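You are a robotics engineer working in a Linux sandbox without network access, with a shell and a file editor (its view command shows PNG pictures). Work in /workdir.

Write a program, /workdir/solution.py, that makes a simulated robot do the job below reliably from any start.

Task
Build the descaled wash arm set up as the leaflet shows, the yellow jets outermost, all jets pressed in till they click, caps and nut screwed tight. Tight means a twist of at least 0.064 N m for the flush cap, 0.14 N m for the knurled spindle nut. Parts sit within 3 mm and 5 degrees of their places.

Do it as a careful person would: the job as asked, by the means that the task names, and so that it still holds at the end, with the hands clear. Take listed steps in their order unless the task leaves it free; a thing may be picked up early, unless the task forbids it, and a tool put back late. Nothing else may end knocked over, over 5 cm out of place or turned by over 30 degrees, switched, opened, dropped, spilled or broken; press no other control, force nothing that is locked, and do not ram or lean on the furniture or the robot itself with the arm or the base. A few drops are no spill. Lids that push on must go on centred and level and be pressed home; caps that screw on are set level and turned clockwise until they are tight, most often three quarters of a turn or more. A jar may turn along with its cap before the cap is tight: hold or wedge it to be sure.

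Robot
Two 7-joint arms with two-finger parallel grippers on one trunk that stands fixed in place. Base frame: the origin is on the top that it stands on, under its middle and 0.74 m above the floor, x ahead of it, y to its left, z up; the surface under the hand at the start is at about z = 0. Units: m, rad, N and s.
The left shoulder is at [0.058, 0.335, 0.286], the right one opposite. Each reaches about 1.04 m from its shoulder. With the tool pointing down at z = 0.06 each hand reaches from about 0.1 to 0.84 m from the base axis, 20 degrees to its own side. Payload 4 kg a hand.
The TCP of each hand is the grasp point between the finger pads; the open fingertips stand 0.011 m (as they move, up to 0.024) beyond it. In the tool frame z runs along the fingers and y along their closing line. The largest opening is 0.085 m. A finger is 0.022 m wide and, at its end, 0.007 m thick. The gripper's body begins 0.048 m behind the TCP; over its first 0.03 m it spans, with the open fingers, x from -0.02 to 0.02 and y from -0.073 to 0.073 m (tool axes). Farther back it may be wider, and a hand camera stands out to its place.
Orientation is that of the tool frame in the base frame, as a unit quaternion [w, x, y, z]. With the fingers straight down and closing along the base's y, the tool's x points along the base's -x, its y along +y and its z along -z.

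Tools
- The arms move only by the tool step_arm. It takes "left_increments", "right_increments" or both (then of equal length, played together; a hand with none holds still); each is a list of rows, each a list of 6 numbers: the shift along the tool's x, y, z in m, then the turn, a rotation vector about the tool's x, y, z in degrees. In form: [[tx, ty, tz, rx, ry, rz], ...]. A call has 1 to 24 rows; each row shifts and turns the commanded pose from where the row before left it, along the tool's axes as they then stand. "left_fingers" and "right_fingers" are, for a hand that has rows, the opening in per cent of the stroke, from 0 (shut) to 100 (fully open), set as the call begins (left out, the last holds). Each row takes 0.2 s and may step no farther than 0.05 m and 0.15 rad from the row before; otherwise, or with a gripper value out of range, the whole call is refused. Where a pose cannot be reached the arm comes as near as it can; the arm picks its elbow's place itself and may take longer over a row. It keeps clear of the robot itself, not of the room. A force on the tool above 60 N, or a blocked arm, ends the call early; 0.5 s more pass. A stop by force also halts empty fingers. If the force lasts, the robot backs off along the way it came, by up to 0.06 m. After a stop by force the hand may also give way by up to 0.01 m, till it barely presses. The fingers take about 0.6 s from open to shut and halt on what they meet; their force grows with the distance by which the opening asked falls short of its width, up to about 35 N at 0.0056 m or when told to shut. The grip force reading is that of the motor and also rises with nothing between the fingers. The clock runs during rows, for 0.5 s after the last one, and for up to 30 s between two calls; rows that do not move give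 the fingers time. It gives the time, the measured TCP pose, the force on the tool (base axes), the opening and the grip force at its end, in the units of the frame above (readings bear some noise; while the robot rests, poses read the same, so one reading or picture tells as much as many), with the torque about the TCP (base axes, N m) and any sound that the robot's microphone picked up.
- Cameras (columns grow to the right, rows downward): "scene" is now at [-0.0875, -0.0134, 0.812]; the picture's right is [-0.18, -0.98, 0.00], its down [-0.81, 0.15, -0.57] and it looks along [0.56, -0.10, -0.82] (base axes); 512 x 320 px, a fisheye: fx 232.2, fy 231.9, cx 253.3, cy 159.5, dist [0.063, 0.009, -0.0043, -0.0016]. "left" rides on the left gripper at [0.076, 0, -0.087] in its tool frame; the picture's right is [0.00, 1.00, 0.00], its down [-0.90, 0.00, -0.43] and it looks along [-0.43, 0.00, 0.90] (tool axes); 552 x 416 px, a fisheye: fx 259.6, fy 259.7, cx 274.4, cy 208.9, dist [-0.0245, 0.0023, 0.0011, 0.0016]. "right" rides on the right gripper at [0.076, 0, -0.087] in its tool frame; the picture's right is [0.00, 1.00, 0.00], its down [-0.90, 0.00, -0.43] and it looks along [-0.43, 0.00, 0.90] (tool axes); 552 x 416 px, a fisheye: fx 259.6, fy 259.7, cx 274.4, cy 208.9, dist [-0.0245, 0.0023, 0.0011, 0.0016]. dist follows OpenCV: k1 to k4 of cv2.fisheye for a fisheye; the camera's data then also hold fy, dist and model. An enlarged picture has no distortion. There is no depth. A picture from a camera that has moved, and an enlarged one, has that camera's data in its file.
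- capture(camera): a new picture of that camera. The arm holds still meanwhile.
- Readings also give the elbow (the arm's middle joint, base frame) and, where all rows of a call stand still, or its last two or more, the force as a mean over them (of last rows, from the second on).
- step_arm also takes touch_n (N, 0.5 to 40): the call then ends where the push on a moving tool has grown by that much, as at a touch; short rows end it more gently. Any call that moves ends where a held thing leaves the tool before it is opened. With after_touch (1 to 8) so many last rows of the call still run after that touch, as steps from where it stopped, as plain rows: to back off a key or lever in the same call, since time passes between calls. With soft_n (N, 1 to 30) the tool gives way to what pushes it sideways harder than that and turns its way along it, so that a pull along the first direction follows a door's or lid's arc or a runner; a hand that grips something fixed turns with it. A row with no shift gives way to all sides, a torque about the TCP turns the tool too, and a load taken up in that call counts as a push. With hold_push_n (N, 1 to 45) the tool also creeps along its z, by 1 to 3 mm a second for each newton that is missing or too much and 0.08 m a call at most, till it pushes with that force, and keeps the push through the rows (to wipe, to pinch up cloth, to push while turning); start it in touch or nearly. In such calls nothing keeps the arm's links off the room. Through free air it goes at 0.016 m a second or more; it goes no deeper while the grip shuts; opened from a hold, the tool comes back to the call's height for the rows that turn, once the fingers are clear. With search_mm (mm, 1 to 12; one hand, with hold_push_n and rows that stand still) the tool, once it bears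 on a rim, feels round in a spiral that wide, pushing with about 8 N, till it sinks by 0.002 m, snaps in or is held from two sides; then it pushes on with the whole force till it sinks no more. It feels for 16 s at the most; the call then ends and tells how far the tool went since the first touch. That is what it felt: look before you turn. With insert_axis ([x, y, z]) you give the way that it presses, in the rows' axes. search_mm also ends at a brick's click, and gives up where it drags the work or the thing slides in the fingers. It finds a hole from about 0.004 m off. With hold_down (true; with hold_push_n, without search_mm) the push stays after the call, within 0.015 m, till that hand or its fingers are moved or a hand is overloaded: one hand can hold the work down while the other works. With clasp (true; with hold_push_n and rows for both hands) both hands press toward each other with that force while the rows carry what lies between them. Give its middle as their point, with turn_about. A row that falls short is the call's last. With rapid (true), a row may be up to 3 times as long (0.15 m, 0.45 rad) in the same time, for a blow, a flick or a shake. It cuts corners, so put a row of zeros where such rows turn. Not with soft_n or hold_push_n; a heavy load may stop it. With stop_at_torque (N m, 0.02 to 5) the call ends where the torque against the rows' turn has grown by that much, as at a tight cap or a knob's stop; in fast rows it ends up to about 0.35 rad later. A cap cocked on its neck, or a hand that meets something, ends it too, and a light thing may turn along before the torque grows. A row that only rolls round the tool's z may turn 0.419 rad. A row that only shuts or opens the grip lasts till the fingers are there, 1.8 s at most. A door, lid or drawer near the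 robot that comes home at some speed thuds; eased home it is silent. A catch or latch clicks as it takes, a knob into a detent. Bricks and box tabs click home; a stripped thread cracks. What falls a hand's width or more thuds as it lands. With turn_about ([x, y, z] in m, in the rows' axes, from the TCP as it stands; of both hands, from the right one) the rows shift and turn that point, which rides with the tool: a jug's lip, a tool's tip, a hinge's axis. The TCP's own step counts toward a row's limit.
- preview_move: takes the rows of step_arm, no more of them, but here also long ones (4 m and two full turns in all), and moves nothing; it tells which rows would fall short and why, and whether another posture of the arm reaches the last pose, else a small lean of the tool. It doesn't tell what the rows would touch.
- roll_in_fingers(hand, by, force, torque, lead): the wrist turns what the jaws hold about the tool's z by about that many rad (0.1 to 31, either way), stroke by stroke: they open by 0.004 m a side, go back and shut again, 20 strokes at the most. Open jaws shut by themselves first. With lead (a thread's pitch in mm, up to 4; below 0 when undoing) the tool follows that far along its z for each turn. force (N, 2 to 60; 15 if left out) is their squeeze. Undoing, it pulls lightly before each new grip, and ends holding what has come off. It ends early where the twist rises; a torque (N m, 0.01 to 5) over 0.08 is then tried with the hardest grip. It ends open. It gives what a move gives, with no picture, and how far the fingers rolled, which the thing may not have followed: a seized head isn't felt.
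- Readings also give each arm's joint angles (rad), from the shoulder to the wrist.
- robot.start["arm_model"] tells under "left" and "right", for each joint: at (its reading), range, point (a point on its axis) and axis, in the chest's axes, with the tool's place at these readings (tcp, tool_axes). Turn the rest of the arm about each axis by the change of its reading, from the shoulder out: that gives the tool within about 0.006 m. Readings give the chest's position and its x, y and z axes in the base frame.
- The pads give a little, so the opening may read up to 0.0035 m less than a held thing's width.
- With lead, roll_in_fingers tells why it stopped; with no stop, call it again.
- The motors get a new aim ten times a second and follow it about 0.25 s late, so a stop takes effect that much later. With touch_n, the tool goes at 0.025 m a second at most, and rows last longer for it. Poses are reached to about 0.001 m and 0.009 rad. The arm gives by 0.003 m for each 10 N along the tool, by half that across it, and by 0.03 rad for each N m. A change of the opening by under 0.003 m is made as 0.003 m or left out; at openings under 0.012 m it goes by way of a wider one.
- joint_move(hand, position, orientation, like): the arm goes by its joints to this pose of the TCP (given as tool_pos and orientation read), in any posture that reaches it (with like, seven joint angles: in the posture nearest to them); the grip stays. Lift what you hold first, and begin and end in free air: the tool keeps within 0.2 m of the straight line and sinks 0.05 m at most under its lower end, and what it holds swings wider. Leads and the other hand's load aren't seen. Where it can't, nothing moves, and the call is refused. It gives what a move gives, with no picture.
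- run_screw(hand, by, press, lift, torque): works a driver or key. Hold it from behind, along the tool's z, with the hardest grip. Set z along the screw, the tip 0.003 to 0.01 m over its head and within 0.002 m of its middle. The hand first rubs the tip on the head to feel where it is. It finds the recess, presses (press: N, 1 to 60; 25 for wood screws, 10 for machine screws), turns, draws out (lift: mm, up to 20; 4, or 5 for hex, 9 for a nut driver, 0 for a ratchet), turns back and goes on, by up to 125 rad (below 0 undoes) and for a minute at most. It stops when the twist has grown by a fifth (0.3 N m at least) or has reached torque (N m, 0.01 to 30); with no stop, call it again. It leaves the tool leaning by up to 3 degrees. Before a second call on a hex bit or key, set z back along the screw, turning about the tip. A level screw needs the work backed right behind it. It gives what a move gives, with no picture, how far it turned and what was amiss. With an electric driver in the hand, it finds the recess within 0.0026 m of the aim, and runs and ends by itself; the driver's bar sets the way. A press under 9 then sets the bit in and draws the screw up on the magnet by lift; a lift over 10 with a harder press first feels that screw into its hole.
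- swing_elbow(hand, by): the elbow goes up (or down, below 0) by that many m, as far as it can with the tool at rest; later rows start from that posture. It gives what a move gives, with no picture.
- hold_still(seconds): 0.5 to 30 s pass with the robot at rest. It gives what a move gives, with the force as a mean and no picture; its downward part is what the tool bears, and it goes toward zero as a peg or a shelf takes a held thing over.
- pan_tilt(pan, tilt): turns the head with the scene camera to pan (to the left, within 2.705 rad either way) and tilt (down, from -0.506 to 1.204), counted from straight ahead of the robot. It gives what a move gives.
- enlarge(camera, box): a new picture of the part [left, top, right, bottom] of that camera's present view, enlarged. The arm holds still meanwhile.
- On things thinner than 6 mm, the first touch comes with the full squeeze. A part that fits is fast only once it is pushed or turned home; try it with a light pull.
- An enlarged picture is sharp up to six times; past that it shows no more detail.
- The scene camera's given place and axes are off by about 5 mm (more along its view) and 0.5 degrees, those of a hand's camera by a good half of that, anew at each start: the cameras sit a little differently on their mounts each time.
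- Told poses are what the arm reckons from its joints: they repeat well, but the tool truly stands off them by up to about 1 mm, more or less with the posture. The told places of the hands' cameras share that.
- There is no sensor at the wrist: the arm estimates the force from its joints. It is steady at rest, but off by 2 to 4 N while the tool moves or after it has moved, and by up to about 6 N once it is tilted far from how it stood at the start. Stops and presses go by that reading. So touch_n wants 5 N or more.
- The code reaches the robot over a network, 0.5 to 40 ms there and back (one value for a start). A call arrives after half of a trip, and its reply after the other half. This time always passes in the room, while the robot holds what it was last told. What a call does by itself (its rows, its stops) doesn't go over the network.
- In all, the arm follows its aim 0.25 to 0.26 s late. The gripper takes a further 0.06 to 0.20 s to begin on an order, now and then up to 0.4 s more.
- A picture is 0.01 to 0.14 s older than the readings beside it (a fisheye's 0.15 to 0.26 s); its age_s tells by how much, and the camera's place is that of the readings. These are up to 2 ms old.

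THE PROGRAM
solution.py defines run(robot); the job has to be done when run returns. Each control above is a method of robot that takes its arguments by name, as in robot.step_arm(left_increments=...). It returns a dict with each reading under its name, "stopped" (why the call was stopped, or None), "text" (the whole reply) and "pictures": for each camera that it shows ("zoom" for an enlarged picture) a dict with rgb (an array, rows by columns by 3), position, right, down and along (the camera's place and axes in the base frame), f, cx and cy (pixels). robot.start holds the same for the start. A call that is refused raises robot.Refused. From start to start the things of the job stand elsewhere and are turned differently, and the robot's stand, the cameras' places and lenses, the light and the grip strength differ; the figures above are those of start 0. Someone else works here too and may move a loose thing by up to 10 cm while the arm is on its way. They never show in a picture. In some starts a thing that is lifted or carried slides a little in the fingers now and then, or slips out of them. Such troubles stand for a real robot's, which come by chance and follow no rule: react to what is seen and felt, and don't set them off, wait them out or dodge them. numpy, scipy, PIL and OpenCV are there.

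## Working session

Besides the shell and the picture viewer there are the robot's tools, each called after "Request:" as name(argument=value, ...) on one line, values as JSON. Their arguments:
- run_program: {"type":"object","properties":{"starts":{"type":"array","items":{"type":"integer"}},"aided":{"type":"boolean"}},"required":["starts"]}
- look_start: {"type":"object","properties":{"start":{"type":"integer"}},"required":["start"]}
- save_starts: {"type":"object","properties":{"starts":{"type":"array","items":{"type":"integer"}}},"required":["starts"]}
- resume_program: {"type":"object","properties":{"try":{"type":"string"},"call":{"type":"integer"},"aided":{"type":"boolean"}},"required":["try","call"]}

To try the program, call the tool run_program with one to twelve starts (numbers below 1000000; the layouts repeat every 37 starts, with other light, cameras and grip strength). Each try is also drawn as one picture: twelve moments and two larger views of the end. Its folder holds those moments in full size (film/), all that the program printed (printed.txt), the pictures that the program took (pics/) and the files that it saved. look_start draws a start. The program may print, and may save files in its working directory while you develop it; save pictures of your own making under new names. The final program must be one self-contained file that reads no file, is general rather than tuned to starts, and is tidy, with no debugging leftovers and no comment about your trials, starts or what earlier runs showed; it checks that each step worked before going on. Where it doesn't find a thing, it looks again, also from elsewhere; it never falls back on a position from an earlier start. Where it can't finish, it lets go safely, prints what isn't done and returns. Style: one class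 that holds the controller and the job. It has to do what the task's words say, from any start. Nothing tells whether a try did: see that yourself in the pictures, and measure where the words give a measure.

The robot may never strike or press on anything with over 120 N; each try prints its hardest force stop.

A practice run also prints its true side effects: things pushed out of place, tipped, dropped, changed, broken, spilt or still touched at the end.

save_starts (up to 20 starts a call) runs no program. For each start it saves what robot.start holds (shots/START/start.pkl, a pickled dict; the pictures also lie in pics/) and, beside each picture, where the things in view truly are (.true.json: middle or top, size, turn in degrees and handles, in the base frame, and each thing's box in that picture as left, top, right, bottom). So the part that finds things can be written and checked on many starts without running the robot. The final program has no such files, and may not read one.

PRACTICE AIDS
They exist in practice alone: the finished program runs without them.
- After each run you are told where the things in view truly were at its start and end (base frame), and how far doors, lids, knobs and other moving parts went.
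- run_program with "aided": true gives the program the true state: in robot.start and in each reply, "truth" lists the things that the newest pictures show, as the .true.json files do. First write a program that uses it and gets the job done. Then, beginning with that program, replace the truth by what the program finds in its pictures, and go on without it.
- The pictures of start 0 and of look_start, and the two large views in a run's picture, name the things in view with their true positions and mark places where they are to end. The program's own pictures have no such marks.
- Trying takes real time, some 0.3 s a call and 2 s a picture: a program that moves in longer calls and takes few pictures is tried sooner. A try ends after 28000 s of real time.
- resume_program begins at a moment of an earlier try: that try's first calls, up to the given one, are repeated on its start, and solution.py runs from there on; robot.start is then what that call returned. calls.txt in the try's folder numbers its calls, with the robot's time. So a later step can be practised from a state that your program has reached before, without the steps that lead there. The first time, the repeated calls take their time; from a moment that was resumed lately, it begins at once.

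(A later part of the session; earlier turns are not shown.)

```bash
cd /workdir; cat src/50_plan* src/70_job*
```

```text
    # ---- Choosing grips. A hold is the tool's pose in the part's frame.

    @staticmethod
    def side_hold(shape, slant, spin, floor, seated):
        """Hold across a round part from its +x side, the tool slanted from the part's axis by that many degrees, as
        deep as the floor allows. spin: the part's pose; seated: the pads must stay clear of the part's seat."""
        tip = fingertip(2 * shape.radius)
        axes = (turned(EY, slant) @ turned(EY, 180))[:3, :3]
        offsets = np.array([(x, 0, tip - depth) for x in np.arange(-9, 9.1, 1.5) for depth in np.arange(-2, 14, 0.5)])
        holds = frame(np.mean(shape.band) * UP - offsets @ axes.T, axes)
        heights = np.linspace(*shape.band, 12)
        line = carry(np.linalg.inv(holds), np.outer(heights, UP))
        inside = np.minimum(11 - np.abs(line[..., 0]), tip - line[..., 2])
        scores = np.clip(inside / 3, 0, 1).mean(axis=1) + 0.01 * np.minimum(inside, 8).mean(axis=1)
        scores -= 0.001 * np.abs(offsets[:, 0])
        corners = carry(holds, [(x, y * (shape.radius + 7), tip) for x in (-11, 11) for y in (-1, 1)])
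        scores[carry(spin, corners)[..., 2].min(axis=1) < floor] = -1
        if seated:
            scores[corners[..., 2].min(axis=1) < shape.lowest] = -1
            seat = carry(np.linalg.inv(holds), (0, 0, shape.band[0] - 1))[:, 0]
            if shape.radius < 10:
                scores[np.minimum(11 - np.abs(seat[:, 0]), tip - seat[:, 2]) > -1] = -1
        best = np.argmax(scores)
        return holds[best], scores[best]

    @staticmethod
    def foot_level(kind, pose):
        """Height of a round part's lowest point."""
        radii, heights = np.transpose(SHAPES[kind].profile)
        return pose[2, 3] + np.min(heights * pose[2, 2] - radii * math.sqrt(max(1 - pose[2, 2] ** 2, 0)))

    @staticmethod
    def spins(kind, pose):
        """The frames that stand for one and the same pose of a part."""
        if kind in BARS:
            return pose @ turned(UP, [0, 180])
        return along(pose[:3, 3], pose[:3, 2]) @ turned(UP, np.arange(0, 360, 15) if abs(pose[2, 2]) > 0.7 else [0])

    def grips(self, kind, pose, slants, seated):
        """Ways to take a part: records of the part's frame, the hold, the width held and a cost. Those with the same
        style can be set down alike."""
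        grips, flips = [], turned(UP, [0, 180])
        if kind in BARS:
            bar = BARS[kind]
            for spin, slant, flip in itertools.product(self.spins(kind, pose), slants, range(2)):
                axes = (turned(EX, -slant) @ turned(UP, 90) @ turned(EY, 180))[:3, :3]
                corner = (0, bar.radius + 9, 2.0)
                hold = frame(corner - axes @ (0, 0, fingertip(2 * bar.side)) + 11 * math.sin(math.radians(slant)) * UP,
                             axes)
                grips.append(Record(spin=spin, hold=hold @ flips[flip], width=2 * bar.side, cost=slant / 100,
                                    style=(slant, flip)))
            return grips
        shape, floor, upright = SHAPES[kind], self.foot_level(kind, pose), abs(pose[2, 2]) > 0.995
        for slant, shy in itertools.product(slants, (1.3, 4.5)):
            found = None
            for spin in self.spins(kind, pose):
                if found is None or not upright:
                    found = self.side_hold(shape, slant, spin, floor + shy, seated)
                hold, score = found
                lean = angle_between((spin @ hold)[:3, 2], -UP)
                if score > 0.3 and lean < 65:
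                    cost = 3 * (1.1 - score) + (lean / 60) ** 2 + 3 * abs(spin[2, 1]) + 0.1 * shy
                    grips += [Record(spin=spin, hold=hold @ flips[flip], width=2 * shape.radius, cost=cost,
                                     style=(slant, flip)) for flip in range(2)]
        return grips

    def end_grips(self, kind, pose):
        """Ways to take a lying part by its two ends."""
        shape, spin, grips = SHAPES[kind], along(pose[:3, 3], pose[:3, 2]), []
        for lean, flip in itertools.product((-30, -15, 0, 15, 30), (0, 180)):
            axes = (turned(UP, lean) @ turned(EY, -90) @ turned(UP, 90 + flip))[:3, :3]
            hold = frame(shape.height / 2 * UP - axes[:, 2] * (fingertip(shape.height) - 5 + abs(lean) / 10), axes)
            grips.append(Record(spin=spin, hold=hold, width=shape.height, cost=2.0, style=('ends', lean, flip)))
        return grips

    def reaches(self, hands, poses, widths, costs, solids, top, plays=((16, 0), (10, 0.4), (5, 1.5))):
        """Ways to bring the open hand straight down on tool poses from the height top, as records."""
        poses, widths, costs = np.array(poses), np.array(widths), np.array(costs, float)
        openings, extra = np.zeros(len(poses)), np.full(len(poses), np.inf)
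        rises = np.maximum(top - poses[:, 2, 3], 30)
        for width in np.unique(widths):
            chosen = np.flatnonzero(widths == width)
            fingers, body = self.hand_gaps(poses[chosen], width, solids)
            chosen = chosen[(fingers > 0.3) & (body > 0)]
            for play, penalty in plays:
                left, least = chosen[np.isinf(extra[chosen])], FAR
                for share in (0, 0.06, 0.15, 0.3, 0.5, 0.75, 1):
                    fingers, body = self.hand_gaps(raised(poses[left], share * rises[left]), width + play, solids)
                    clear = (fingers > 0.8) & (body > 0)
                    left, least = left[clear], np.minimum(least, body)[clear]
                openings[left], extra[left] = width + play, penalty + 1.5 * np.maximum(1 - least / 15, 0) ** 2
        usable, ways = np.flatnonzero(np.isfinite(extra)), []
        for hand in hands if len(usable) else ():
            found = self.postures_for(hand, poses[usable], (costs + extra)[usable], solids, rises[usable], most=400)
            ways += [Record(hand=hand, number=k, pose=poses[k], opening=openings[k], rise=rises[k], posture=posture,
                            cost=cost) for k, posture, cost in zip(usable[found[0]], *found[1:])]
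        return sorted(ways, key=lambda way: way.cost)

    def pick_ways(self, part, grips, solids, hands=HANDS):
        if not grips:
            return []
        poses = [grip.spin @ grip.hold for grip in grips]
        threaded = np.linalg.norm((part.pose - self.plate)[:2, 3]) < 12
        ways = self.reaches(hands, poses, [grip.width for grip in grips], [grip.cost for grip in grips], solids,
                            poses[0][2, 3] + max(70, threaded * (SPINDLE_TOP + 35 - part.pose[2, 3])))
        for way in ways:
            way.grip = grips[way.number]
        return ways

    def put_ways(self, hands, kind, goals, grips, solids, top):
        """Ways to set a part down at one of the goal poses, for each of the holds."""
        options = [(spin, grip) for goal in goals for spin in self.spins(kind, goal) for grip in grips]
        options = [(spin, grip) for spin, grip in options if (spin @ grip.hold)[2, 2] < -0.4]
        if not options:
            return []
        poses = np.array([spin @ grip.hold for spin, grip in options])
        ways = self.reaches(hands, poses, [grip.width for _, grip in options],
                            (angle_between(poses[:, :3, 2], -UP) / 60) ** 2
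                            + (angle_between(poses[:, :3, :3] @ CAMERA[:3, 3], UP) / 90) ** 2, solids,
                            top + poses[:, 2, 3] - goals[0][2, 3])
        for way in ways:
            way.spin, way.grip = options[way.number]
        return ways

    def best_pair(self, kind, picks, goals, solids, top):
        """The pick that goes best with a way to set the part down, with that way."""
        best = (np.inf, None, None)
        for hand in HANDS:
            mine = [pick for pick in picks if pick.hand == hand]
            styles = {pick.grip.style: pick.grip for pick in reversed(mine)}
            puts = self.put_ways([hand], kind, goals, list(styles.values()), solids, top)
            for style in styles:
                first, second = ([way for way in ways if way.grip.style == style] for ways in (mine, puts))
                if second:
                    starts, ends = (np.array([way.posture for way in ways]) for ways in (first, second))
                    costs = np.add.outer([way.cost for way in first], [way.cost for way in second])
                    costs += 0.1 * self.joint_distance(starts, self.joints(hand))[:, None]
                    costs += (1.0 if kind in BARS else 0.3) * self.joint_distance(starts[:, None], ends)
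                    a, b = np.unravel_index(np.argmin(costs), costs.shape)
                    best = min(best, (costs[a, b], first[a], second[b]), key=lambda pair: pair[0])
        return best

    def press_ways(self, spot, opening, slants, solids, top, hands=HANDS):
        """Ways to bring the fingertips down on a spot."""
        poses, costs = [], []
        for slant, yaw, flip in itertools.product(slants, range(0, 360, 15), (0, 180)):
            if slant or not flip:
                axes = turned(UP, yaw) @ turned(EY, slant + 180)
                poses.append(frame(spot) @ axes @ frame((11 if slant else 0, 0, -fingertip(opening))) @ turned(UP, flip))
                costs.append(slant / 20)
        return self.reaches(hands, poses, [opening] * len(poses), costs, solids, top, plays=[(0, 0)])


    # ---- The job

    def free_places(self, part, near, hand):
        """Poses in which a part can be set down on the open table, near a place and handy for a hand."""
        places = table_grid(self.plate, (-200, 261), (-480, 481), 20, 0).reshape(-1, 3)
        built = block(self.plate, (-75, 75), (-230, 230), (0, 100))
        solids = [solid for solid in self.solids(part) if solid.high[2] > 1] + [built]
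        if part.kind in BARS:
            poses = (frame(places[:, None], self.plate[:3, :3]) @ turned(UP, np.arange(0, 180, 30))).reshape(-1, 4, 4)
        else:
            poses = frame(places)
        spheres = self.part_spheres(part.kind)
        centres = carry(poses, spheres[:, :3])
        gaps = np.minimum(sphere_gaps(centres * (1, 1, 0.2), spheres[:, 3], solids, 45.0),
                          carry(np.linalg.inv(self.plate), centres)[..., 0] - TABLE_EDGE - 60).min(axis=1)
        places = poses[:, :3, 3]
        costs = np.linalg.norm(places - near, axis=1) / 200 - gaps / 15
        costs += ((np.linalg.norm(places - self.arms[hand].base * (1, 1, 0), axis=1) - 470) / 170) ** 2
        costs[gaps < 12] = np.inf
        found = []
        while len(found) < 3 and np.isfinite(costs.min()):
            found.append(poses[np.argmin(costs)])
            costs[np.linalg.norm(places - found[-1][:3, 3], axis=1) < 110] = np.inf
        return found

    def fitting_slants(self, kind):
        """The slants of the tool with which a kind of part can be set on its place."""
        if kind in TWISTS:
            return (0,)
        return (0, 22, 32) if kind in BARS else (0, 25, 35, 45, 55, 64)

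    def plan_fitting(self, part, goal):
        """Ways to take a part and to set it on its place, or None."""
        solids = self.solids(part)
        poses = [part.pose]
        if part.kind in SHAPES and SHAPES[part.kind].symmetric:
            poses.append(part.pose @ frame(SHAPES[part.kind].height * UP) @ turned(EX, 180))
        grips = [grip for pose in poses for grip in self.grips(part.kind, pose, self.fitting_slants(part.kind), True)]
        cost, pick, put = self.best_pair(part.kind, self.pick_ways(part, grips, solids), [goal], solids,
                                         self.rim(part.kind, goal) + 35)
        return pick and (pick, put)

    def rim(self, kind, goal):
        """The height of a part's foot at which it first meets what it goes on."""
        return goal[2, 3] + 9 if kind == 'cap' or 'jet' in kind else SPINDLE_TOP

    def stances(self, part, hand):
        """Lists of poses in which to lay a part aside: the right way up, or else lying."""
        places = self.free_places(part, part.pose[:3, 3], hand)
        stances = [places] if 'jet' not in part.kind or part.pose[2, 2] > 0.7 else []
        if part.kind in SHAPES:
            lying = frame((-SHAPES[part.kind].height / 2, 0, SHAPES[part.kind].radius)) @ turned(EY, 90)
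            stances.append([place @ turned(UP, yaw) @ lying for place in places for yaw in range(0, 360, 30)])
        return stances if places else []

    def move_aside(self, part):
        """Lays a part where it is easy to take; tells whether there is a way to."""
        solids, bar = self.solids(part), part.kind in BARS
        grips = self.grips(part.kind, part.pose, (0, 22) if bar else range(0, 181, 15), False)
        if not bar and abs(part.pose[2, 2]) < 0.5:
            grips += self.end_grips(part.kind, part.pose)
        picks = self.pick_ways(part, grips, solids)
        for goals in self.stances(part, picks[0].hand) if picks else ():
            _, pick, put = self.best_pair(part.kind, picks, goals, solids, 60)
            if pick:
                self.take(part, pick)
                self.set_aside(put)
                return True
        return False

    def put_back(self):
        """Lays aside the part that a failed step has left in the hand."""
        hand, part = self.held.hand, self.held.part
        self.check_held()
        self.rise(hand, self.tool(hand)[2, 3] + SPINDLE_TOP + 35 - part.pose[2, 3], 6)
        grip = Record(hold=self.held.grip, width=self.held.width + 1)
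        for goals in self.stances(part, hand):
            for way in self.put_ways([hand], part.kind, goals, [grip], self.solids(), 60)[:1]:
                return self.set_aside(way)
        raise Trouble(f'there is no room for the {part.kind}')

    def fetch(self, kind, goal):
        """Takes a loose part of a kind so that it can go on its place; gives the way to set it there."""
        self.search(kind)
        for _ in range(4):
            loose = sorted((part for part in self.parts if part.kind == kind and not part.placed),
                           key=lambda part: np.linalg.norm((part.pose - goal)[:3, 3]))
            for part in loose:
                ways = self.plan_fitting(part, goal)
                if ways:
                    self.take(part, ways[0])
                    return ways[1]
            if not any(self.move_aside(part) for part in loose):
                break
        raise Trouble(f'no {kind} is found that a hand can take')

    def clear_plate(self):
        """Moves away what would be out of reach under or beside the wide arm."""
        space = [block(self.plate, (-45, 45), (-215, 215), (0, 100))]
        for part in list(self.parts):
            spheres = self.part_spheres(part.kind)
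            if not part.placed and part.kind != 'wide arm' and sphere_gaps(
                    carry(part.pose, spheres[:, :3]), spheres[:, 3], space).min() < 0:
                self.move_aside(part)

    def install(self, kind, goal):
        """One try at a step of the leaflet."""
        if kind == 'wide arm':
            self.clear_plate()
        way = self.fetch(kind, goal)
        part, seat, rim = self.held.part, goal[2, 3], self.rim(kind, goal)
        base = Record(kind='plate', pose=self.plate) if rim == SPINDLE_TOP else self.wide_arm()
        if kind in TWISTS or 'jet' in kind:
            rims = [(rim, 2 if kind in TWISTS else 6)]
        else:
            rims = [(rim, 6), (THREAD_FOOT, 5)] + [(CRADLE_TOP, 8)] * (kind == 'wide arm')
            rims += [(seat + 21, 2) if kind == 'bush' else (seat + 2, 0)]
        self.insert(way, rims, base)
        self.lower(way, seat - 1, 1)
        if kind in TWISTS:
            self.screw(way)
        self.release(way)
        for _ in range(3):
            if kind in PRESSED:
                self.press(part, goal)
            self.locate(part, fitted=True)
            if self.seated(part, goal) or kind not in PRESSED:
                break
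        part.placed = kind in PRESSED or kind in TWISTS or self.seated(part, goal)
        if not self.seated(part, goal):
            raise Trouble(f'the {kind} does not sit right')

    def seated(self, part, goal):
        error = np.linalg.inv(goal) @ part.pose
        middle = carry(error, FIGURES[part.kind].height / 2 * UP) - FIGURES[part.kind].height / 2 * UP
        tilt = angle_between(error[:3, 2], UP)
        if part.kind in BARS:
            return np.linalg.norm(middle) < 2.2 and tilt < 4 and abs(error[0, 1]) < 0.04
        return np.linalg.norm(middle) < 2.5 and min(tilt, 180 - tilt if SHAPES[part.kind].symmetric else tilt) < 5

    def wide_arm(self):
        return next(part for part in self.parts if part.kind == 'wide arm')

    def goal(self, y, z):
        """A part's place: on the spindle, or on the wide arm as that lies."""
        if y:
            arm = self.wide_arm().pose
            ahead = arm[:3, 1] * np.sign(arm[:3, 1] @ self.plate[:3, 1])
            return frame((*(arm[:2, 3] + y * ahead[:2]), z), self.plate[:3, :3])
        return raised(self.plate, z)

    def do_step(self, number):
        """Carries out a step of the leaflet, trying again after mishaps."""
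        kind, y, z = STEPS[number]
        for _ in range(8):
            try:
                if self.held:
                    self.put_back()
                return self.install(kind, self.goal(y, z))
            except Trouble as trouble:
                print(f'{kind}: {trouble}')
                if sum(part.placed for part in self.parts) > number:
                    raise
        raise Trouble(f'the {kind} could not be fitted')

    def build(self):
        self.calibrate()
        self.survey()
        for number in range(len(STEPS)):
            self.do_step(number)
```

```bash
cd /workdir; cat src/60_hand*
```

```text
    # ---- Taking and setting down

    def sink(self, hand, depth, stride, touch=8):
        """Lowers the tool by depth or till it touches something; gives the way that is left."""
        goal = raised(self.tool(hand), -depth)
        if depth > 0:
            self.glide(hand, goal, stride, touch_n=touch)
        return self.tool(hand)[2, 3] - goal[2, 3]

    def rise(self, hand, height, stride=12):
        """Lifts the tool straight up to a height."""
        for _ in range(3):
            if self.tool(hand)[2, 3] < height - 2:
                self.glide(hand, raised(self.tool(hand), height - self.tool(hand)[2, 3]), stride)

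    def held_pose(self):
        return self.tool(self.held.hand) @ np.linalg.inv(self.held.grip)

    def take(self, part, way):
        """Checks that a part still lies as planned, grips it and lifts it."""
        hand, bar = way.hand, part.kind in BARS
        self.travel(hand, way.posture)
        self.set_fingers(hand, FULL_OPENING)
        view = self.zoom(hand, way.pose[:3, 3], 260 if bar else 90)
        found = self.fit(part.kind, part.pose, [view], (0.8, 0.8, 0.4) + (0.3 if bar else 1.5,) * 3, 2.5,
                         solids=self.solids(part))
        if found.support < 0.4 and not part.doubted:
            part.doubted = True
            self.locate(part)
            raise Trouble(f'the {part.kind} may have moved')
        change = found.pose @ np.linalg.inv(part.pose) if found.support >= 0.4 else np.eye(4)
        goal, part.doubted = change @ way.pose, False
        self.set_fingers(hand, way.opening)
        stopped = self.glide(hand, raised(goal, 22), 5, touch_n=12)
        if not stopped:
            self.settle(hand, raised(goal, 22))
        if stopped or self.sink(hand, 22, 2.5, 10) > 2.5:
            self.rise(hand, goal[2, 3] + way.rise)
            self.locate(part)
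            raise Trouble(f'the fingers met something beside the {part.kind}')
        self.set_fingers(hand, 0)
        if not -3.5 < self.opening(hand) - way.grip.width < 1.5:
            self.set_fingers(hand, way.opening)
            self.rise(hand, goal[2, 3] + way.rise)
            self.locate(part)
            raise Trouble(f'the fingers missed the {part.kind}')
        grip = np.linalg.inv(change @ way.grip.spin) @ self.tool(hand)
        grip[:3, 3] += grip[:3, 1] * ((way.grip.hold - grip)[:3, 3] @ grip[:3, 1])
        self.held = Record(hand=hand, part=part, grip=grip, width=self.opening(hand))
        self.glide(hand, raised(self.tool(hand), 10), 2.5)
        self.rise(hand, goal[2, 3] + way.rise)
        self.check_held()

    def check_held(self):
        """Makes sure that the fingers are not empty."""
        held = self.held
        if self.opening(held.hand) > held.width - 4:
            held.part.pose = self.held_pose()
            return
        self.held = None
        self.rise(held.hand, SPINDLE_TOP + 50)
        self.lose(held.part, self.tool(held.hand)[:3, 3])
        raise Trouble(f'the {held.part.kind} slipped out of the fingers')

    def gauge_grip(self, view):
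        """Measures how the held part lies in the fingers."""
        part, tool = self.held.part, self.tool(self.held.hand)
        bar = part.kind in BARS
        freedom, best = (2, 1.2, 2, 0.5, 3, 0.5) if bar else (1.5, 1.2, 1.5, 1, 4, 1), Record(support=0)
        for x, z, turn in [(0, 0, 0)] + list(itertools.product((-4, 0, 4), (0, 4), (-15, 0, 15))):
            if best.support < (0.5 if bar else 0.6):
                start = tool @ frame((x, 0, z)) @ turned(EY, turn / (3 if bar else 1)) @ np.linalg.inv(self.held.grip)
                found = self.fit(part.kind, start, [view], freedom, 2.5, tool[:3, :3])
                found.support -= 0.05 * any((x, z, turn))
                best = max(best, found, key=lambda fit: fit.support)
        if best.support > 0.35:
            self.held.grip, part.pose = np.linalg.inv(best.pose) @ tool, best.pose

    def over(self, way, height):
        """The tool's pose with the held part over its place and its foot at a height."""
        return raised(way.spin @ self.held.grip, height - way.spin[2, 3])

    def hand_clear(self, *poses):
        fingers, body = self.hand_gaps(np.array(poses), self.held.width, self.solids())
        return fingers.min() > -1.5 and body.min() > -3

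    def sidestep(self, way, rim):
        """A tool pose over the held part's place from which the camera sees that place past the part."""
        pose, kind = self.over(way, rim + 25), self.held.part.kind
        ahead = unit(pose[:3, 1 if kind in BARS else 0] * (1, 1, 0))
        for shift in (55, -55) if kind in BARS else (0, 15, 25, 35, 45):
            aside = frame(-shift * ahead) @ pose
            solids = self.part_solids(kind, aside @ np.linalg.inv(self.held.grip))
            if self.hand_clear(raised(aside, -5)) and not self.hidden(
                    (aside @ CAMERA)[None, :3, 3], np.append(way.spin[:2, 3], rim), solids, 4.0)[0]:
                return aside
        return pose

    def aim(self, way, rim, base=None):
        """From over its place, measures the held part and the base that it goes on in one and the same picture."""
        part = self.held.part
        for _ in range(2):
            before = self.held.grip
            self.settle(way.hand, self.sidestep(way, rim) if base else self.over(way, rim + 25))
            self.check_held()
            centre = (self.middle(part) + (*way.spin[:2, 3], rim)) / 2
            view = self.zoom(way.hand, centre, 220 if part.kind in BARS else 100)
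            self.gauge_grip(view)
            if not self.hand_clear(self.over(way, rim + 25), way.spin @ self.held.grip):
                raise Trouble(f'the {part.kind} has shifted in the fingers')
            if np.linalg.norm((before - self.held.grip)[:3, 3]) < 4:
                break
        if base:
            others = [solid for other in self.parts if other is not base for solid in self.part_solids(other.kind, other.pose)]
            found = self.fit(base.kind, base.pose, [view], (1, 1, 0.4, 0, 0, 0.1), 2.5, solids=others)
            if found.support > 0.3:
                way.spin = found.pose @ np.linalg.inv(way.base) @ way.spin
                way.base = found.pose
        self.settle(way.hand, self.over(way, rim + 25))

    def lower(self, way, height, stride):
        """Lowers the held part's foot to a height; gives the way that is left."""
        left = self.sink(way.hand, self.held_pose()[2, 3] - height, stride)
        self.check_held()
        return left

    def release(self, way):
        part, hand = self.held.part, self.held.hand
        part.pose = self.held_pose()
        self.set_fingers(hand, way.opening)
        self.held = None
        self.rise(hand, self.tool(hand)[2, 3] + 15, 4)
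        self.rise(hand, way.pose[2, 3] + way.rise)

    def set_aside(self, way):
        """Sets the held part down on the table."""
        part = self.held.part
        self.travel(way.hand, way.posture)
        self.aim(way, way.spin[2, 3])
        self.lower(way, way.spin[2, 3] + 5, 4)
        self.lower(way, way.spin[2, 3] - 1, 1)
        self.release(way)
        self.locate(part)

    def feel_in(self, hand):
        """Feels round for the hole while the held part bears on a rim."""
        down = self.tool(hand)[2, :3] * -1
        self.step(hand, np.zeros((4, 6)), hold_push_n=9, search_mm=4, insert_axis=down.tolist())

    def pass_rim(self, way, rim, depth):
        """Lowers the held part past a rim until its foot is so deep in; tells whether it got there."""
        if self.held_pose()[2, 3] > rim + 7:
            for _ in range(3):
                if self.lower(way, rim + 5, 5) < 2:
                    break
                self.glide(way.hand, raised(self.tool(way.hand), 2), 2)
            if rim == CRADLE_TOP or rim == way.rim:
                self.settle(way.hand, self.over(way, rim + 5))
        if self.lower(way, rim - depth, 1.2) > 1.5:
            self.feel_in(way.hand)
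            self.check_held()
            self.lower(way, rim - depth, 1.2)
        return self.held_pose()[2, 3] < rim - depth + 1.5

    def insert(self, way, rims, base):
        """Brings the held part to its place and lowers it past rims, given as height and depth."""
        self.travel(way.hand, way.posture)
        way.base, way.rim = base.pose, rims[0][0]
        for _ in range(4):
            self.aim(way, way.rim, base)
            if all(self.pass_rim(way, *rim) for rim in rims):
                return
            self.glide(way.hand, raised(self.tool(way.hand), way.rim + 25 - self.held_pose()[2, 3]), 6)
        raise Trouble(f'the {self.held.part.kind} does not go in')

    def press(self, part, goal):
        """Presses a jet or a bush home with the fingertips; tells whether it clicked."""
        opening, limit = (16, 42) if part.kind == 'bush' else (0, 50)
        top = carry(goal, SHAPES[part.kind].height * UP)
        ways = self.press_ways(top, opening, (0, 25), self.solids(part), SPINDLE_TOP + 50)
        if not ways:
            raise Trouble(f'no hand can press the {part.kind}')
        way = min(ways, key=lambda way: way.cost + 0.3 * self.joint_distance(way.posture, self.joints(way.hand))
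                  + (way.hand == self.parked))
        self.travel(way.hand, way.posture)
        self.set_fingers(way.hand, opening)
        self.settle(way.hand, raised(way.pose, part.pose[2, 3] - goal[2, 3] + 8))
        idle, clicked = self.force(way.hand)[2], False
        while self.force(way.hand)[2] - idle < limit and self.tool(way.hand)[2, 3] > way.pose[2, 3] - 5 and not clicked:
            reply = self.step(way.hand, [np.append(-0.0018 * self.tool(way.hand)[2, :3], (0, 0, 0))])
            clicked = 'snap' in reply['text'] or 'click' in reply['text']
            if reply['stopped']:
                break
        self.rise(way.hand, self.tool(way.hand)[2, 3] + 20, 4)
        self.rise(way.hand, way.pose[2, 3] + way.rise)
        part.pose = goal
        return clicked

    def screw(self, way):
        """Turns the held cap or nut down its thread, stroke by stroke, until it is tight."""
        hand, part = way.hand, self.held.part
        twist, width = TWISTS[part.kind], 2 * SHAPES[part.kind].radius
        axis = self.held_pose()[:3, 3]
        for _ in range(40):
            stopped = self.step(hand, [(0, 0, 0, 0, 0, 15)] * 8, hold_push_n=7, stop_at_torque=twist)['stopped']
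            if stopped:
                break
            self.set_fingers(hand, width + 8)
            self.step(hand, [(0, 0, 0, 0, 0, -20)] * 6)
            upright = frame((*axis[:2], self.tool(hand)[2, 3]), along(axis, -UP)[:3, :3])
            roll = math.degrees(math.atan2(*(self.tool(hand)[:3, 0] @ upright[:3, :2])[::-1]))
            self.settle(hand, upright @ turned(UP, roll))
            self.set_fingers(hand, 0)
        for _ in range(5):
            reply = self.call('roll_in_fingers', hand=hand, by=1.0, force=35, torque=twist)
            if reply['fingers rolled'] < 0.2:
                return
        raise Trouble(f'the {part.kind} does not get tight')
```

```bash
cd /workdir; cat src/10_kin* src/20_world* src/30_move*
```

```text
class WashArmJob:
    def __init__(self, robot):
        self.robot, self.state = robot, robot.start
        self.random = np.random.default_rng(0)
        self.arms = {hand: self.arm_geometry(hand) for hand in HANDS}
        self.mounts = {camera: np.eye(4) for camera in HANDS + ('scene',)}
        self.offsets = {camera: np.zeros(3) for camera in self.mounts}  # how far told places are off
        self.plate = None
        self.stand = [block(np.eye(4), (-3000, 3000), (-3000, 3000), (-100, 0)), post(np.eye(4), 0, 0, 47, (0, 80)),
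                      block(np.eye(4), (-115, 70), (-38, 38), (70, 120)), post(np.eye(4), -120, 0, 100, (720, 920)),
                      post(along(MAST[0], MAST[1] - MAST[0]), 0, 0, 25, (0, 670))]
        self.stand += [post(np.eye(4), *arm.base[:2], 50, (0, 200)) for arm in self.arms.values()]
        self.room, self.fixtures, self.parts = [], [], []
        self.held, self.parked = None, None
        self.lenses = {camera: self.picture(camera, shot) for camera, shot in self.state['pictures'].items()}

    # ---- Readings and kinematics

    def call(self, name, **arguments):
        reply = getattr(self.robot, name)(**arguments)
        if 'left_tool_pos' in reply:
            self.state = reply
        return reply

    def tool(self, hand):
        w, x, y, z = self.state[hand + '_orientation']
        return frame(np.multiply(self.state[hand + '_tool_pos'], 1000) - self.offsets[hand],
                     Rotation.from_quat([x, y, z, w]).as_matrix())

    def joints(self, hand):
        return np.array(self.state[hand + '_joint angles'])

    def opening(self, hand):
        return min(self.state[hand + '_finger_gap'] * 1000, FULL_OPENING)

    def force(self, hand):
        return np.array(self.state[hand + '_ft_force'])

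    def arm_geometry(self, hand):
        """The arm with all joints at zero, where it stands straight up."""
        model = self.state['arm_model'][hand]
        points = 1000 * (np.vstack([model['point'], model['tcp']]) + self.state['chest position'])
        axes = unit(model['axis'])
        for k, angle in enumerate(model['at']):
            back = Rotation.from_rotvec(-angle * axes[k])
            points[k + 1:] = points[k] + back.apply(points[k + 1:] - points[k])
            axes[k:] = back.apply(axes[k:])
        return Record(base=points[0], links=np.diff(points, axis=0), signs=np.round(axes.sum(axis=1)),
                      limits=np.array(model['range']), shoulder=np.append(points[0, :2], points[1, 2]),
                      lengths=np.diff(points[[1, 3, 5, 7], 2]))

    def chain(self, hand, postures):
        """Tool poses, joint places and joint axes for rows of joint angles."""
        arm, count = self.arms[hand], len(postures)
        x, y, z = np.tile(np.eye(3)[:, None], (1, count, 1))
        place, places, axes = np.tile(arm.base - self.offsets[hand], (count, 1)), [], []
        for k, link in enumerate(arm.links):
            angle = arm.signs[k] * postures[:, k, None]
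            cos, sin = np.cos(angle), np.sin(angle)
            places.append(place)
            axes.append(arm.signs[k] * (y if k % 2 else z))
            if k % 2:
                z, x = cos * z + sin * x, cos * x - sin * z
            else:
                x, y = cos * x + sin * y, cos * y - sin * x
            place = place + x * link[0] + y * link[1] + z * link[2]
        return frame(place, np.stack([-x, -y, z], axis=-1)), np.stack(places, axis=1), np.stack(axes, axis=1)

    def follow(self, hand, postures, goals, rounds=4):
        """The least joint motion to nearby tool poses, and whether it gets there."""
        for _ in range(rounds):
            poses, places, axes = self.chain(hand, postures)
            jacobian = np.concatenate([np.cross(axes, poses[:, None, :3, 3] - places) / 300, axes], axis=2)
            error = np.hstack([(goals[..., :3, 3] - poses[:, :3, 3]) / 300,
                               np.cross(poses[:, :3, :3], goals[..., :3, :3], axis=-2).sum(axis=2) / 2])
            normal = jacobian.transpose(0, 2, 1) @ jacobian + 1e-4 * np.eye(6)
            step = (jacobian @ np.linalg.solve(normal, error[..., None]))[..., 0]
            postures = postures + step / np.maximum(np.abs(step).max(axis=1, keepdims=True) / 0.4, 1)
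        return postures, np.abs(error).max(axis=1) < 5e-3

    def rough_postures(self, hand, poses):
        """Joint angles all round the elbow's circle, for an arm without offsets, with each one's pose number."""
        arm = self.arms[hand]
        upper, fore, last = arm.lengths
        swivels = np.radians(np.arange(-105, 106, 15))
        line = poses[:, :3, 3] - last * poses[:, :3, 2] - arm.shoulder
        span = np.linalg.norm(line, axis=1)
        index = np.repeat(np.flatnonzero((span > 245) & (span < upper + fore - 4)), len(swivels))
        swivel, line, span = np.resize(swivels, len(index))[:, None], line[index], span[index, None]
        ahead = line / span
        above = unit(UP - ahead * ahead[:, 2:])
        inner = (upper ** 2 - fore ** 2 + span ** 2) / (2 * span)
        elbow = ahead * inner + np.sqrt(upper ** 2 - inner ** 2) * (
            above * np.cos(swivel) + np.cross(ahead, above) * np.sin(swivel))
        first, second = unit(elbow), unit(line - elbow)
        hinge = unit(np.cross(first, second))
        shoulder = np.stack([np.cross(hinge, first), hinge, first], axis=2)
        wrist = np.stack([np.cross(hinge, second), hinge, second], axis=1) @ (poses[index, :3, :3] * (-1, -1, 1))

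        def euler(turns):
            return [np.arctan2(turns[:, 1, 2], turns[:, 0, 2]), np.arccos(np.clip(turns[:, 2, 2], -1, 1)),
                    np.arctan2(turns[:, 2, 1], -turns[:, 2, 0])]
        angles = np.column_stack(euler(shoulder) + [np.radians(angle_between(first, second))] + euler(wrist))
        angles = np.vstack([angles, angles * (1, -1, 1, 1, 1, 1, 1) + (np.pi, 0, np.pi, 0, 0, 0, 0)])
        return (angles * arm.signs + np.pi) % (2 * np.pi) - np.pi, np.tile(index, 2)

    def slack(self, hand, postures):
        limits = self.arms[hand].limits
        return np.minimum(postures - limits[:, 0], limits[:, 1] - postures)

    # ---- What is in the way

    def set_plate(self, plate):
        """The plate with its spindle and cradles, and the walls of the corner that it is bolted in."""
        self.plate = plate
        self.room = [block(plate, (-2000, 2000), (LEFT_WALL, 2000), (0, 2000)),
                     block(plate, (BACK_WALL, 2000), (-2000, 2000), (0, 2000)),
                     block(plate, (-35, 35), (-200, 200), (0, 10)), post(plate, 0, 0, 22, (0, 19)),
                     post(plate, 0, 0, 14, (0, SHOULDER_TOP)), post(plate, 0, 0, 6, (0, SPINDLE_TOP))]
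        for x, y in SIDES:
            self.room += [block(plate, (0, 26.5 * x), (142 * y, 158 * y), (0, 38)),
                          block(plate, (19 * x, 26.5 * x), (142 * y, 158 * y), (0, 57)),
                          post(plate, 24 * x, 185 * y, 5, (0, 12))]

    @staticmethod
    def part_solids(kind, pose):
        if kind in BARS:
            bar = BARS[kind]
            studs = [post(pose, 0, sign * y, bar.stud, (0, bar.stud_top)) for y in bar.studs for sign in (-1, 1)]
            return studs + [block(pose, (-bar.side, bar.side), (-bar.reach, bar.reach), (0, bar.deck)),
                            post(pose, 0, 0, bar.radius, (0, bar.height))]
        profile = SHAPES[kind].profile
        return [post(pose, 0, 0, radius, (low, high)) for (radius, low), (upper, high) in zip(profile, profile[1:])
                if high - low > 1]

    @staticmethod
    def part_spheres(kind):
        if kind in BARS:
            bar = BARS[kind]
            return np.array([(0, y, 12, bar.side + 6) for y in np.linspace(8 - bar.reach, bar.reach - 8, 27)]
                            + [(0, 0, 12, bar.radius + 3)])
        shape = SHAPES[kind]
        return np.array([(0, 0, shape.height / 2, math.hypot(shape.radius, shape.height / 2))])

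    def solids(self, *but):
        """Everything known to stand on or around the table, but for the given parts and the held one."""
        but += (self.held.part,) if self.held else ()
        return self.stand + self.room + self.fixtures + [
            solid for part in self.parts if not any(part is other for other in but)
            for solid in self.part_solids(part.kind, part.pose)]

    def hand_gaps(self, poses, opening, solids):
        """Clearance of the fingers and of the rest of the hand."""
        return [sphere_gaps(carry(poses, spheres[:, :3]), spheres[:, 3], solids, far).min(axis=1)
                for spheres, far in zip(hand_spheres(opening), (6.0, 25.0))]

    def capsules(self, hand):
        """An arm as it stands, as (start, end, radius)."""
        pose, places, _ = (value[0] for value in self.chain(hand, self.joints(hand)[None]))
        return [(places[0], places[1], 60), (places[1], places[3], 60), (places[3], places[5], 58),
                (places[5], carry(pose, (0, 0, -150)), 60), (*carry(pose, [(20, 0, -130), (0, 0, -40)]), 88)]

    def arm_gaps(self, hand, postures, solids, load=None, parked=True):
        """Spheres of the arm with the clearance of each: of the links from everything, of the hand and its load
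        from the two arms. parked: the other arm will make way."""
        poses, places, _ = self.chain(hand, postures)
        shares = np.linspace(0, 1, 6)[:, None]
        links = np.concatenate([places[:, None, a] + shares * (places[:, None, b] - places[:, None, a])
                                for a, b in ((1, 3), (3, 5))], axis=1)[:, 2:]
        radii = np.array([58, 58, 58, 66, 66, 58, 54, 52, 52, 60])
        gaps = sphere_gaps(links, radii, [solid for solid in solids if solid.high[2] > 100 or solid.low[2] < -50])
        spheres = HAND_OUTLINE if load is None else np.vstack([HAND_OUTLINE, load])
        centres = carry(poses, spheres[:, :3])
        own = [segment_distance(centres, places[:, None, a], places[:, None, b]) for a, b in ((0, 1), (1, 3))]
        gaps = np.hstack([gaps, np.minimum(*own) - spheres[:, 3] - 62])
        centres, radii = np.concatenate([links, centres], axis=1), np.append(radii, spheres[:, 3])
        for start, end, radius in self.capsules(HANDS[hand == 'left'])[:1 if parked else None]:
            gaps = np.minimum(gaps, segment_distance(centres, start, end) - radii - radius - 10)
        return centres, gaps

    def load_spheres(self, hand):
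        if self.held is None or self.held.hand != hand:
            return None
        spheres = self.part_spheres(self.held.part.kind)
        return np.column_stack([carry(np.linalg.inv(self.held.grip), spheres[:, :3]), spheres[:, 3]])

    def travel_gaps(self, hand, postures, solids):
        """Spheres of the whole arm and its load with the clearance of each. A load has to stay over the table."""
        load = self.load_spheres(hand)
        fingers, body = hand_spheres(self.opening(hand))
        spheres = np.vstack([fingers[::3], body] + ([] if load is None else [load]))
        centres = carry(self.chain(hand, postures)[0], spheres[:, :3])
        gaps = sphere_gaps(centres, spheres[:, 3], solids, 35.0)
        if load is not None:
            gaps[:, -1] = np.minimum(gaps[:, -1], carry(np.linalg.inv(self.plate), centres[:, -1])[:, 0] - TABLE_EDGE)
        links, link_gaps = self.arm_gaps(hand, postures, solids, load, parked=False)
        return np.concatenate([centres, links], axis=1), np.hstack([gaps, link_gaps])

    def posture_costs(self, hand, postures, solids):
        """How awkward postures are; infinite where they can't be used."""
        slack, gaps = self.slack(hand, postures), self.arm_gaps(hand, postures, solids)[1].min(axis=1)
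        costs = 10 * np.sum(np.maximum((0.5, 0.3, 0.5, 0.25, 0.5, 0.25, 0.5) - slack, 0) ** 2, axis=1)
        costs += 2 * np.maximum(1 - gaps / 50, 0) ** 2 + 3 * np.maximum(0.45 - np.abs(postures[:, 5]), 0)
        costs += 0.3 * np.maximum(np.abs(postures[:, 1]) - 0.8, 0)
        return np.where((slack.min(axis=1) > 0.07) & (gaps > 0), costs, np.inf)

    def postures_for(self, hand, poses, costs, solids, rise=0.0, most=120):
        """Good postures for tool poses from which the tool can go straight up by rise, as arrays of pose
        numbers, joint angles at the top and costs."""
        postures, index = self.rough_postures(hand, poses)
        usable = self.slack(hand, postures).min(axis=1) > 0
        postures, index = postures[usable], index[usable]
        rough = self.posture_costs(hand, postures, solids) + costs[index]
        order = np.argsort(rough)[:np.isfinite(rough).sum()]
        kinds = index[order] * 4 + 2 * (postures[order, 1] > 0) + (postures[order, 2] > 0)
        order = order[np.sort(np.unique(kinds, return_index=True)[1])][:most]
        postures, index = postures[order], index[order]
        worst, rise = np.zeros(len(index)), np.broadcast_to(rise, len(poses))[index]
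        for share in np.linspace(0, 1, 1 + math.ceil(rise.max(initial=0) / 45)):
            postures, reached = self.follow(hand, postures, raised(poses[index], share * rise))
            worst = np.maximum(worst, np.where(reached, self.posture_costs(hand, postures, solids), np.inf))
        good = np.isfinite(worst)
        return index[good], postures[good], (worst + costs[index])[good]

    @staticmethod
    def joint_distance(first, second):
        return np.linalg.norm((first - second) * (1, 1.3, 0.8, 1, 0.6, 0.7, 0.3), axis=-1)

    # ---- Moving

    def leg_postures(self, start, end):
        levers = (600, 700, 500, 600, 330, 350, 200 if self.held and self.held.part.kind in BARS else 90)
        return np.linspace(start, end, 3 + int(np.linalg.norm((end - start) * levers) / 14))

    def route(self, hand, goal):
        """Postures that lead to the goal along straight joint moves, clear of everything."""
        start, solids = self.joints(hand), self.solids()
        ends = np.array([start, goal])
        (end_centres, end_gaps), end_poses = self.travel_gaps(hand, ends, solids), self.chain(hand, ends)[0]

        def free(postures, margin):
            centres, gaps = self.travel_gaps(hand, postures, solids)
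            relief = end_gaps - 3 + 0.12 * np.linalg.norm(centres[:, None] - end_centres, axis=3)
            return (gaps > np.minimum(margin, relief.min(axis=1))).all(axis=1)

        for margin, count, spread in ((28, 0, 0), (28, 40, 0.15), (20, 120, 0.4), (12, 300, 0.8), (6, 500, 1.3)):
            shares = np.append([0, 0, 1, 1], self.random.uniform(-0.05, 1.05, count))[:, None]
            nodes = start + shares * (goal - start)
            nodes[4:] += self.random.normal(0, spread, (count, 7))
            poses = self.chain(hand, nodes)[0]
            poses[:, 2, 3] = np.maximum(poses[:, 2, 3], end_poses[:, 2, 3].min()) + np.append(
                [50, 120, 50, 120], self.random.uniform(0, 150 + 200 * spread, count))
            for _ in range(2):
                nodes = self.follow(hand, nodes, poses)[0]
            nodes = nodes[self.slack(hand, nodes).min(axis=1) > 0.1]
            nodes = np.vstack([ends, nodes[free(nodes, margin + 3)]])
            heights = self.chain(hand, nodes)[0][:, 2, 3]
            costs = self.joint_distance(nodes[:, None], nodes) + 0.3 + (0.004 if self.held else 0) * heights
            checked = set()
            while len(checked) < 60 + count:
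                before = dijkstra(costs, indices=0, return_predecessors=True)[1]
                if before[1] < 0:
                    break
                path = [1]
                while path[0]:
                    path.insert(0, before[path[0]])
                for a, b in zip(path, path[1:]):
                    if (a, b) not in checked:
                        checked.add((a, b))
                        leg = self.leg_postures(nodes[a], nodes[b])
                        if not (free(leg[::4], margin).all() and free(leg, margin).all()):
                            costs[a, b] = costs[b, a] = np.inf
                            break
                else:
                    return [posture for a, b in zip(path, path[1:])
                            for posture in self.split_leg(hand, nodes[a], nodes[b])]
        return None

    def split_leg(self, hand, start, end):
        """Cuts a joint move into pieces along which the tool stays near the straight line."""
        tips = self.chain(hand, np.linspace(start, end, 15))[0][:, :3, 3]
        if (np.abs(end - start).max() < 1.9 and segment_distance(tips, tips[0], tips[-1]).max() < 120
                and tips[:, 2].min() > tips[[0, -1], 2].min() - 25):
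            return [end]
        middle = (start + end) / 2
        return self.split_leg(hand, start, middle) + self.split_leg(hand, middle, end)

    def travel(self, hand, goal):
        """Takes the arm to a posture through free air."""
        self.make_way(hand, goal)
        for _ in range(3):
            path = self.route(hand, goal)
            if path is None:
                break
            if all(self.joint_leg(hand, posture) for posture in path):
                return
            if self.held:
                self.check_held()
        raise Trouble(f'the {hand} arm finds no way')

    def joint_leg(self, hand, posture):
        pose = self.chain(hand, posture[None])[0][0]
        x, y, z, w = Rotation.from_matrix(pose[:3, :3]).as_quat().tolist()
        try:
            reply = self.call('joint_move', hand=hand, position=((pose[:3, 3] + self.offsets[hand]) / 1000).tolist(),
                              orientation=[w, x, y, z], like=posture.tolist())
        except self.robot.Refused:
            return False
        return not reply['stopped'] and np.abs(self.joints(hand) - posture).max() < 0.35

    def make_way(self, hand, goal):
        """Parks the other arm if it is near the way to a posture."""
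        leg = np.linspace(self.joints(hand), goal, 12)
        poses, places, _ = self.chain(hand, leg)
        points = np.concatenate([places[:, 3:], poses[:, None, :3, 3]], axis=1)
        other = HANDS[hand == 'left']
        if self.parked != other and any((segment_distance(points, start, end) < radius + 280).any()
                                        for start, end, radius in self.capsules(other)[2:]):
            self.park(other)
        if self.parked == hand:
            self.parked = None

    def park(self, hand):
        """Takes an arm up and away from the work."""
        now, solids = self.joints(hand), self.solids()
        goals = np.array([(swing, lean, twist, 1.3, 0, 1.6, roll) for swing in np.arange(-2.7, 2.8, 0.3)
                          for lean in (-0.3, 0, 0.3) for twist in np.arange(-2.4, 2.5, 0.4)
                          for roll in [np.clip(now[6], -2.5, 2.5)]])
        poses, places, _ = self.chain(hand, goals)
        rivals = [self.arms[HANDS[hand == 'left']].base, self.plate[:3, 3]]
        distance = sum(np.minimum(np.linalg.norm((points - rival)[:, :2], axis=1), 750)
                       for points in (poses[:, :3, 3], places[:, 3]) for rival in rivals)
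        costs = 0.3 * self.joint_distance(goals, now) - distance / 150
        costs[self.travel_gaps(hand, goals, solids)[1].min(axis=1) < 34] = np.inf
        costs += self.posture_costs(hand, goals, solids)
        for goal in goals[np.argsort(costs)[:3]]:
            path = self.route(hand, goal)
            if path and all(self.joint_leg(hand, posture) for posture in path):
                self.parked = hand
                return

    def glide(self, hand, goal, stride=20.0, opening=None, **options):
        """Moves the tool straight to a pose, stride mm a row; gives the reason if the move is stopped."""
        start = self.tool(hand)
        shift = goal[:3, 3] - start[:3, 3]
        turn = Rotation.from_matrix(start[:3, :3].T @ goal[:3, :3]).as_rotvec(degrees=True)
        count = max(1, math.ceil(max(np.linalg.norm(shift) / stride, np.linalg.norm(turn) / min(stride, 6))))
        rows = [np.append(shift @ (start @ turned(turn, k / count))[:3, :3] / 1000, turn) / count for k in range(count)]
        for k in range(0, count, 24):
            stopped = self.step(hand, rows[k:k + 24], opening, **options)['stopped']
            if stopped:
                return stopped
        return None

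    def step(self, hand, rows, opening=None, **options):
        if opening is not None:
            options[hand + '_fingers'] = float(np.clip(100 * opening / FULL_OPENING, 0, 100))
        return self.call('step_arm', **{hand + '_increments': np.asarray(rows, float).tolist()}, **options)

    def set_fingers(self, hand, opening):
        return self.step(hand, np.zeros((3, 6)), opening)

    def settle(self, hand, goal):
        """Moves the tool to a pose in free air and takes out what is left of the error."""
        for _ in range(3):
            error = np.linalg.inv(self.tool(hand)) @ goal
            if np.linalg.norm(error[:3, 3]) < 0.35 and Rotation.from_matrix(error[:3, :3]).magnitude() < 0.006:
                return
            if self.glide(hand, goal):
                raise Trouble(f'the {hand} hand was stopped')
        if np.linalg.norm(self.tool(hand)[:3, 3] - goal[:3, 3]) > 2:
            raise Trouble(f'the {hand} hand falls short')
```

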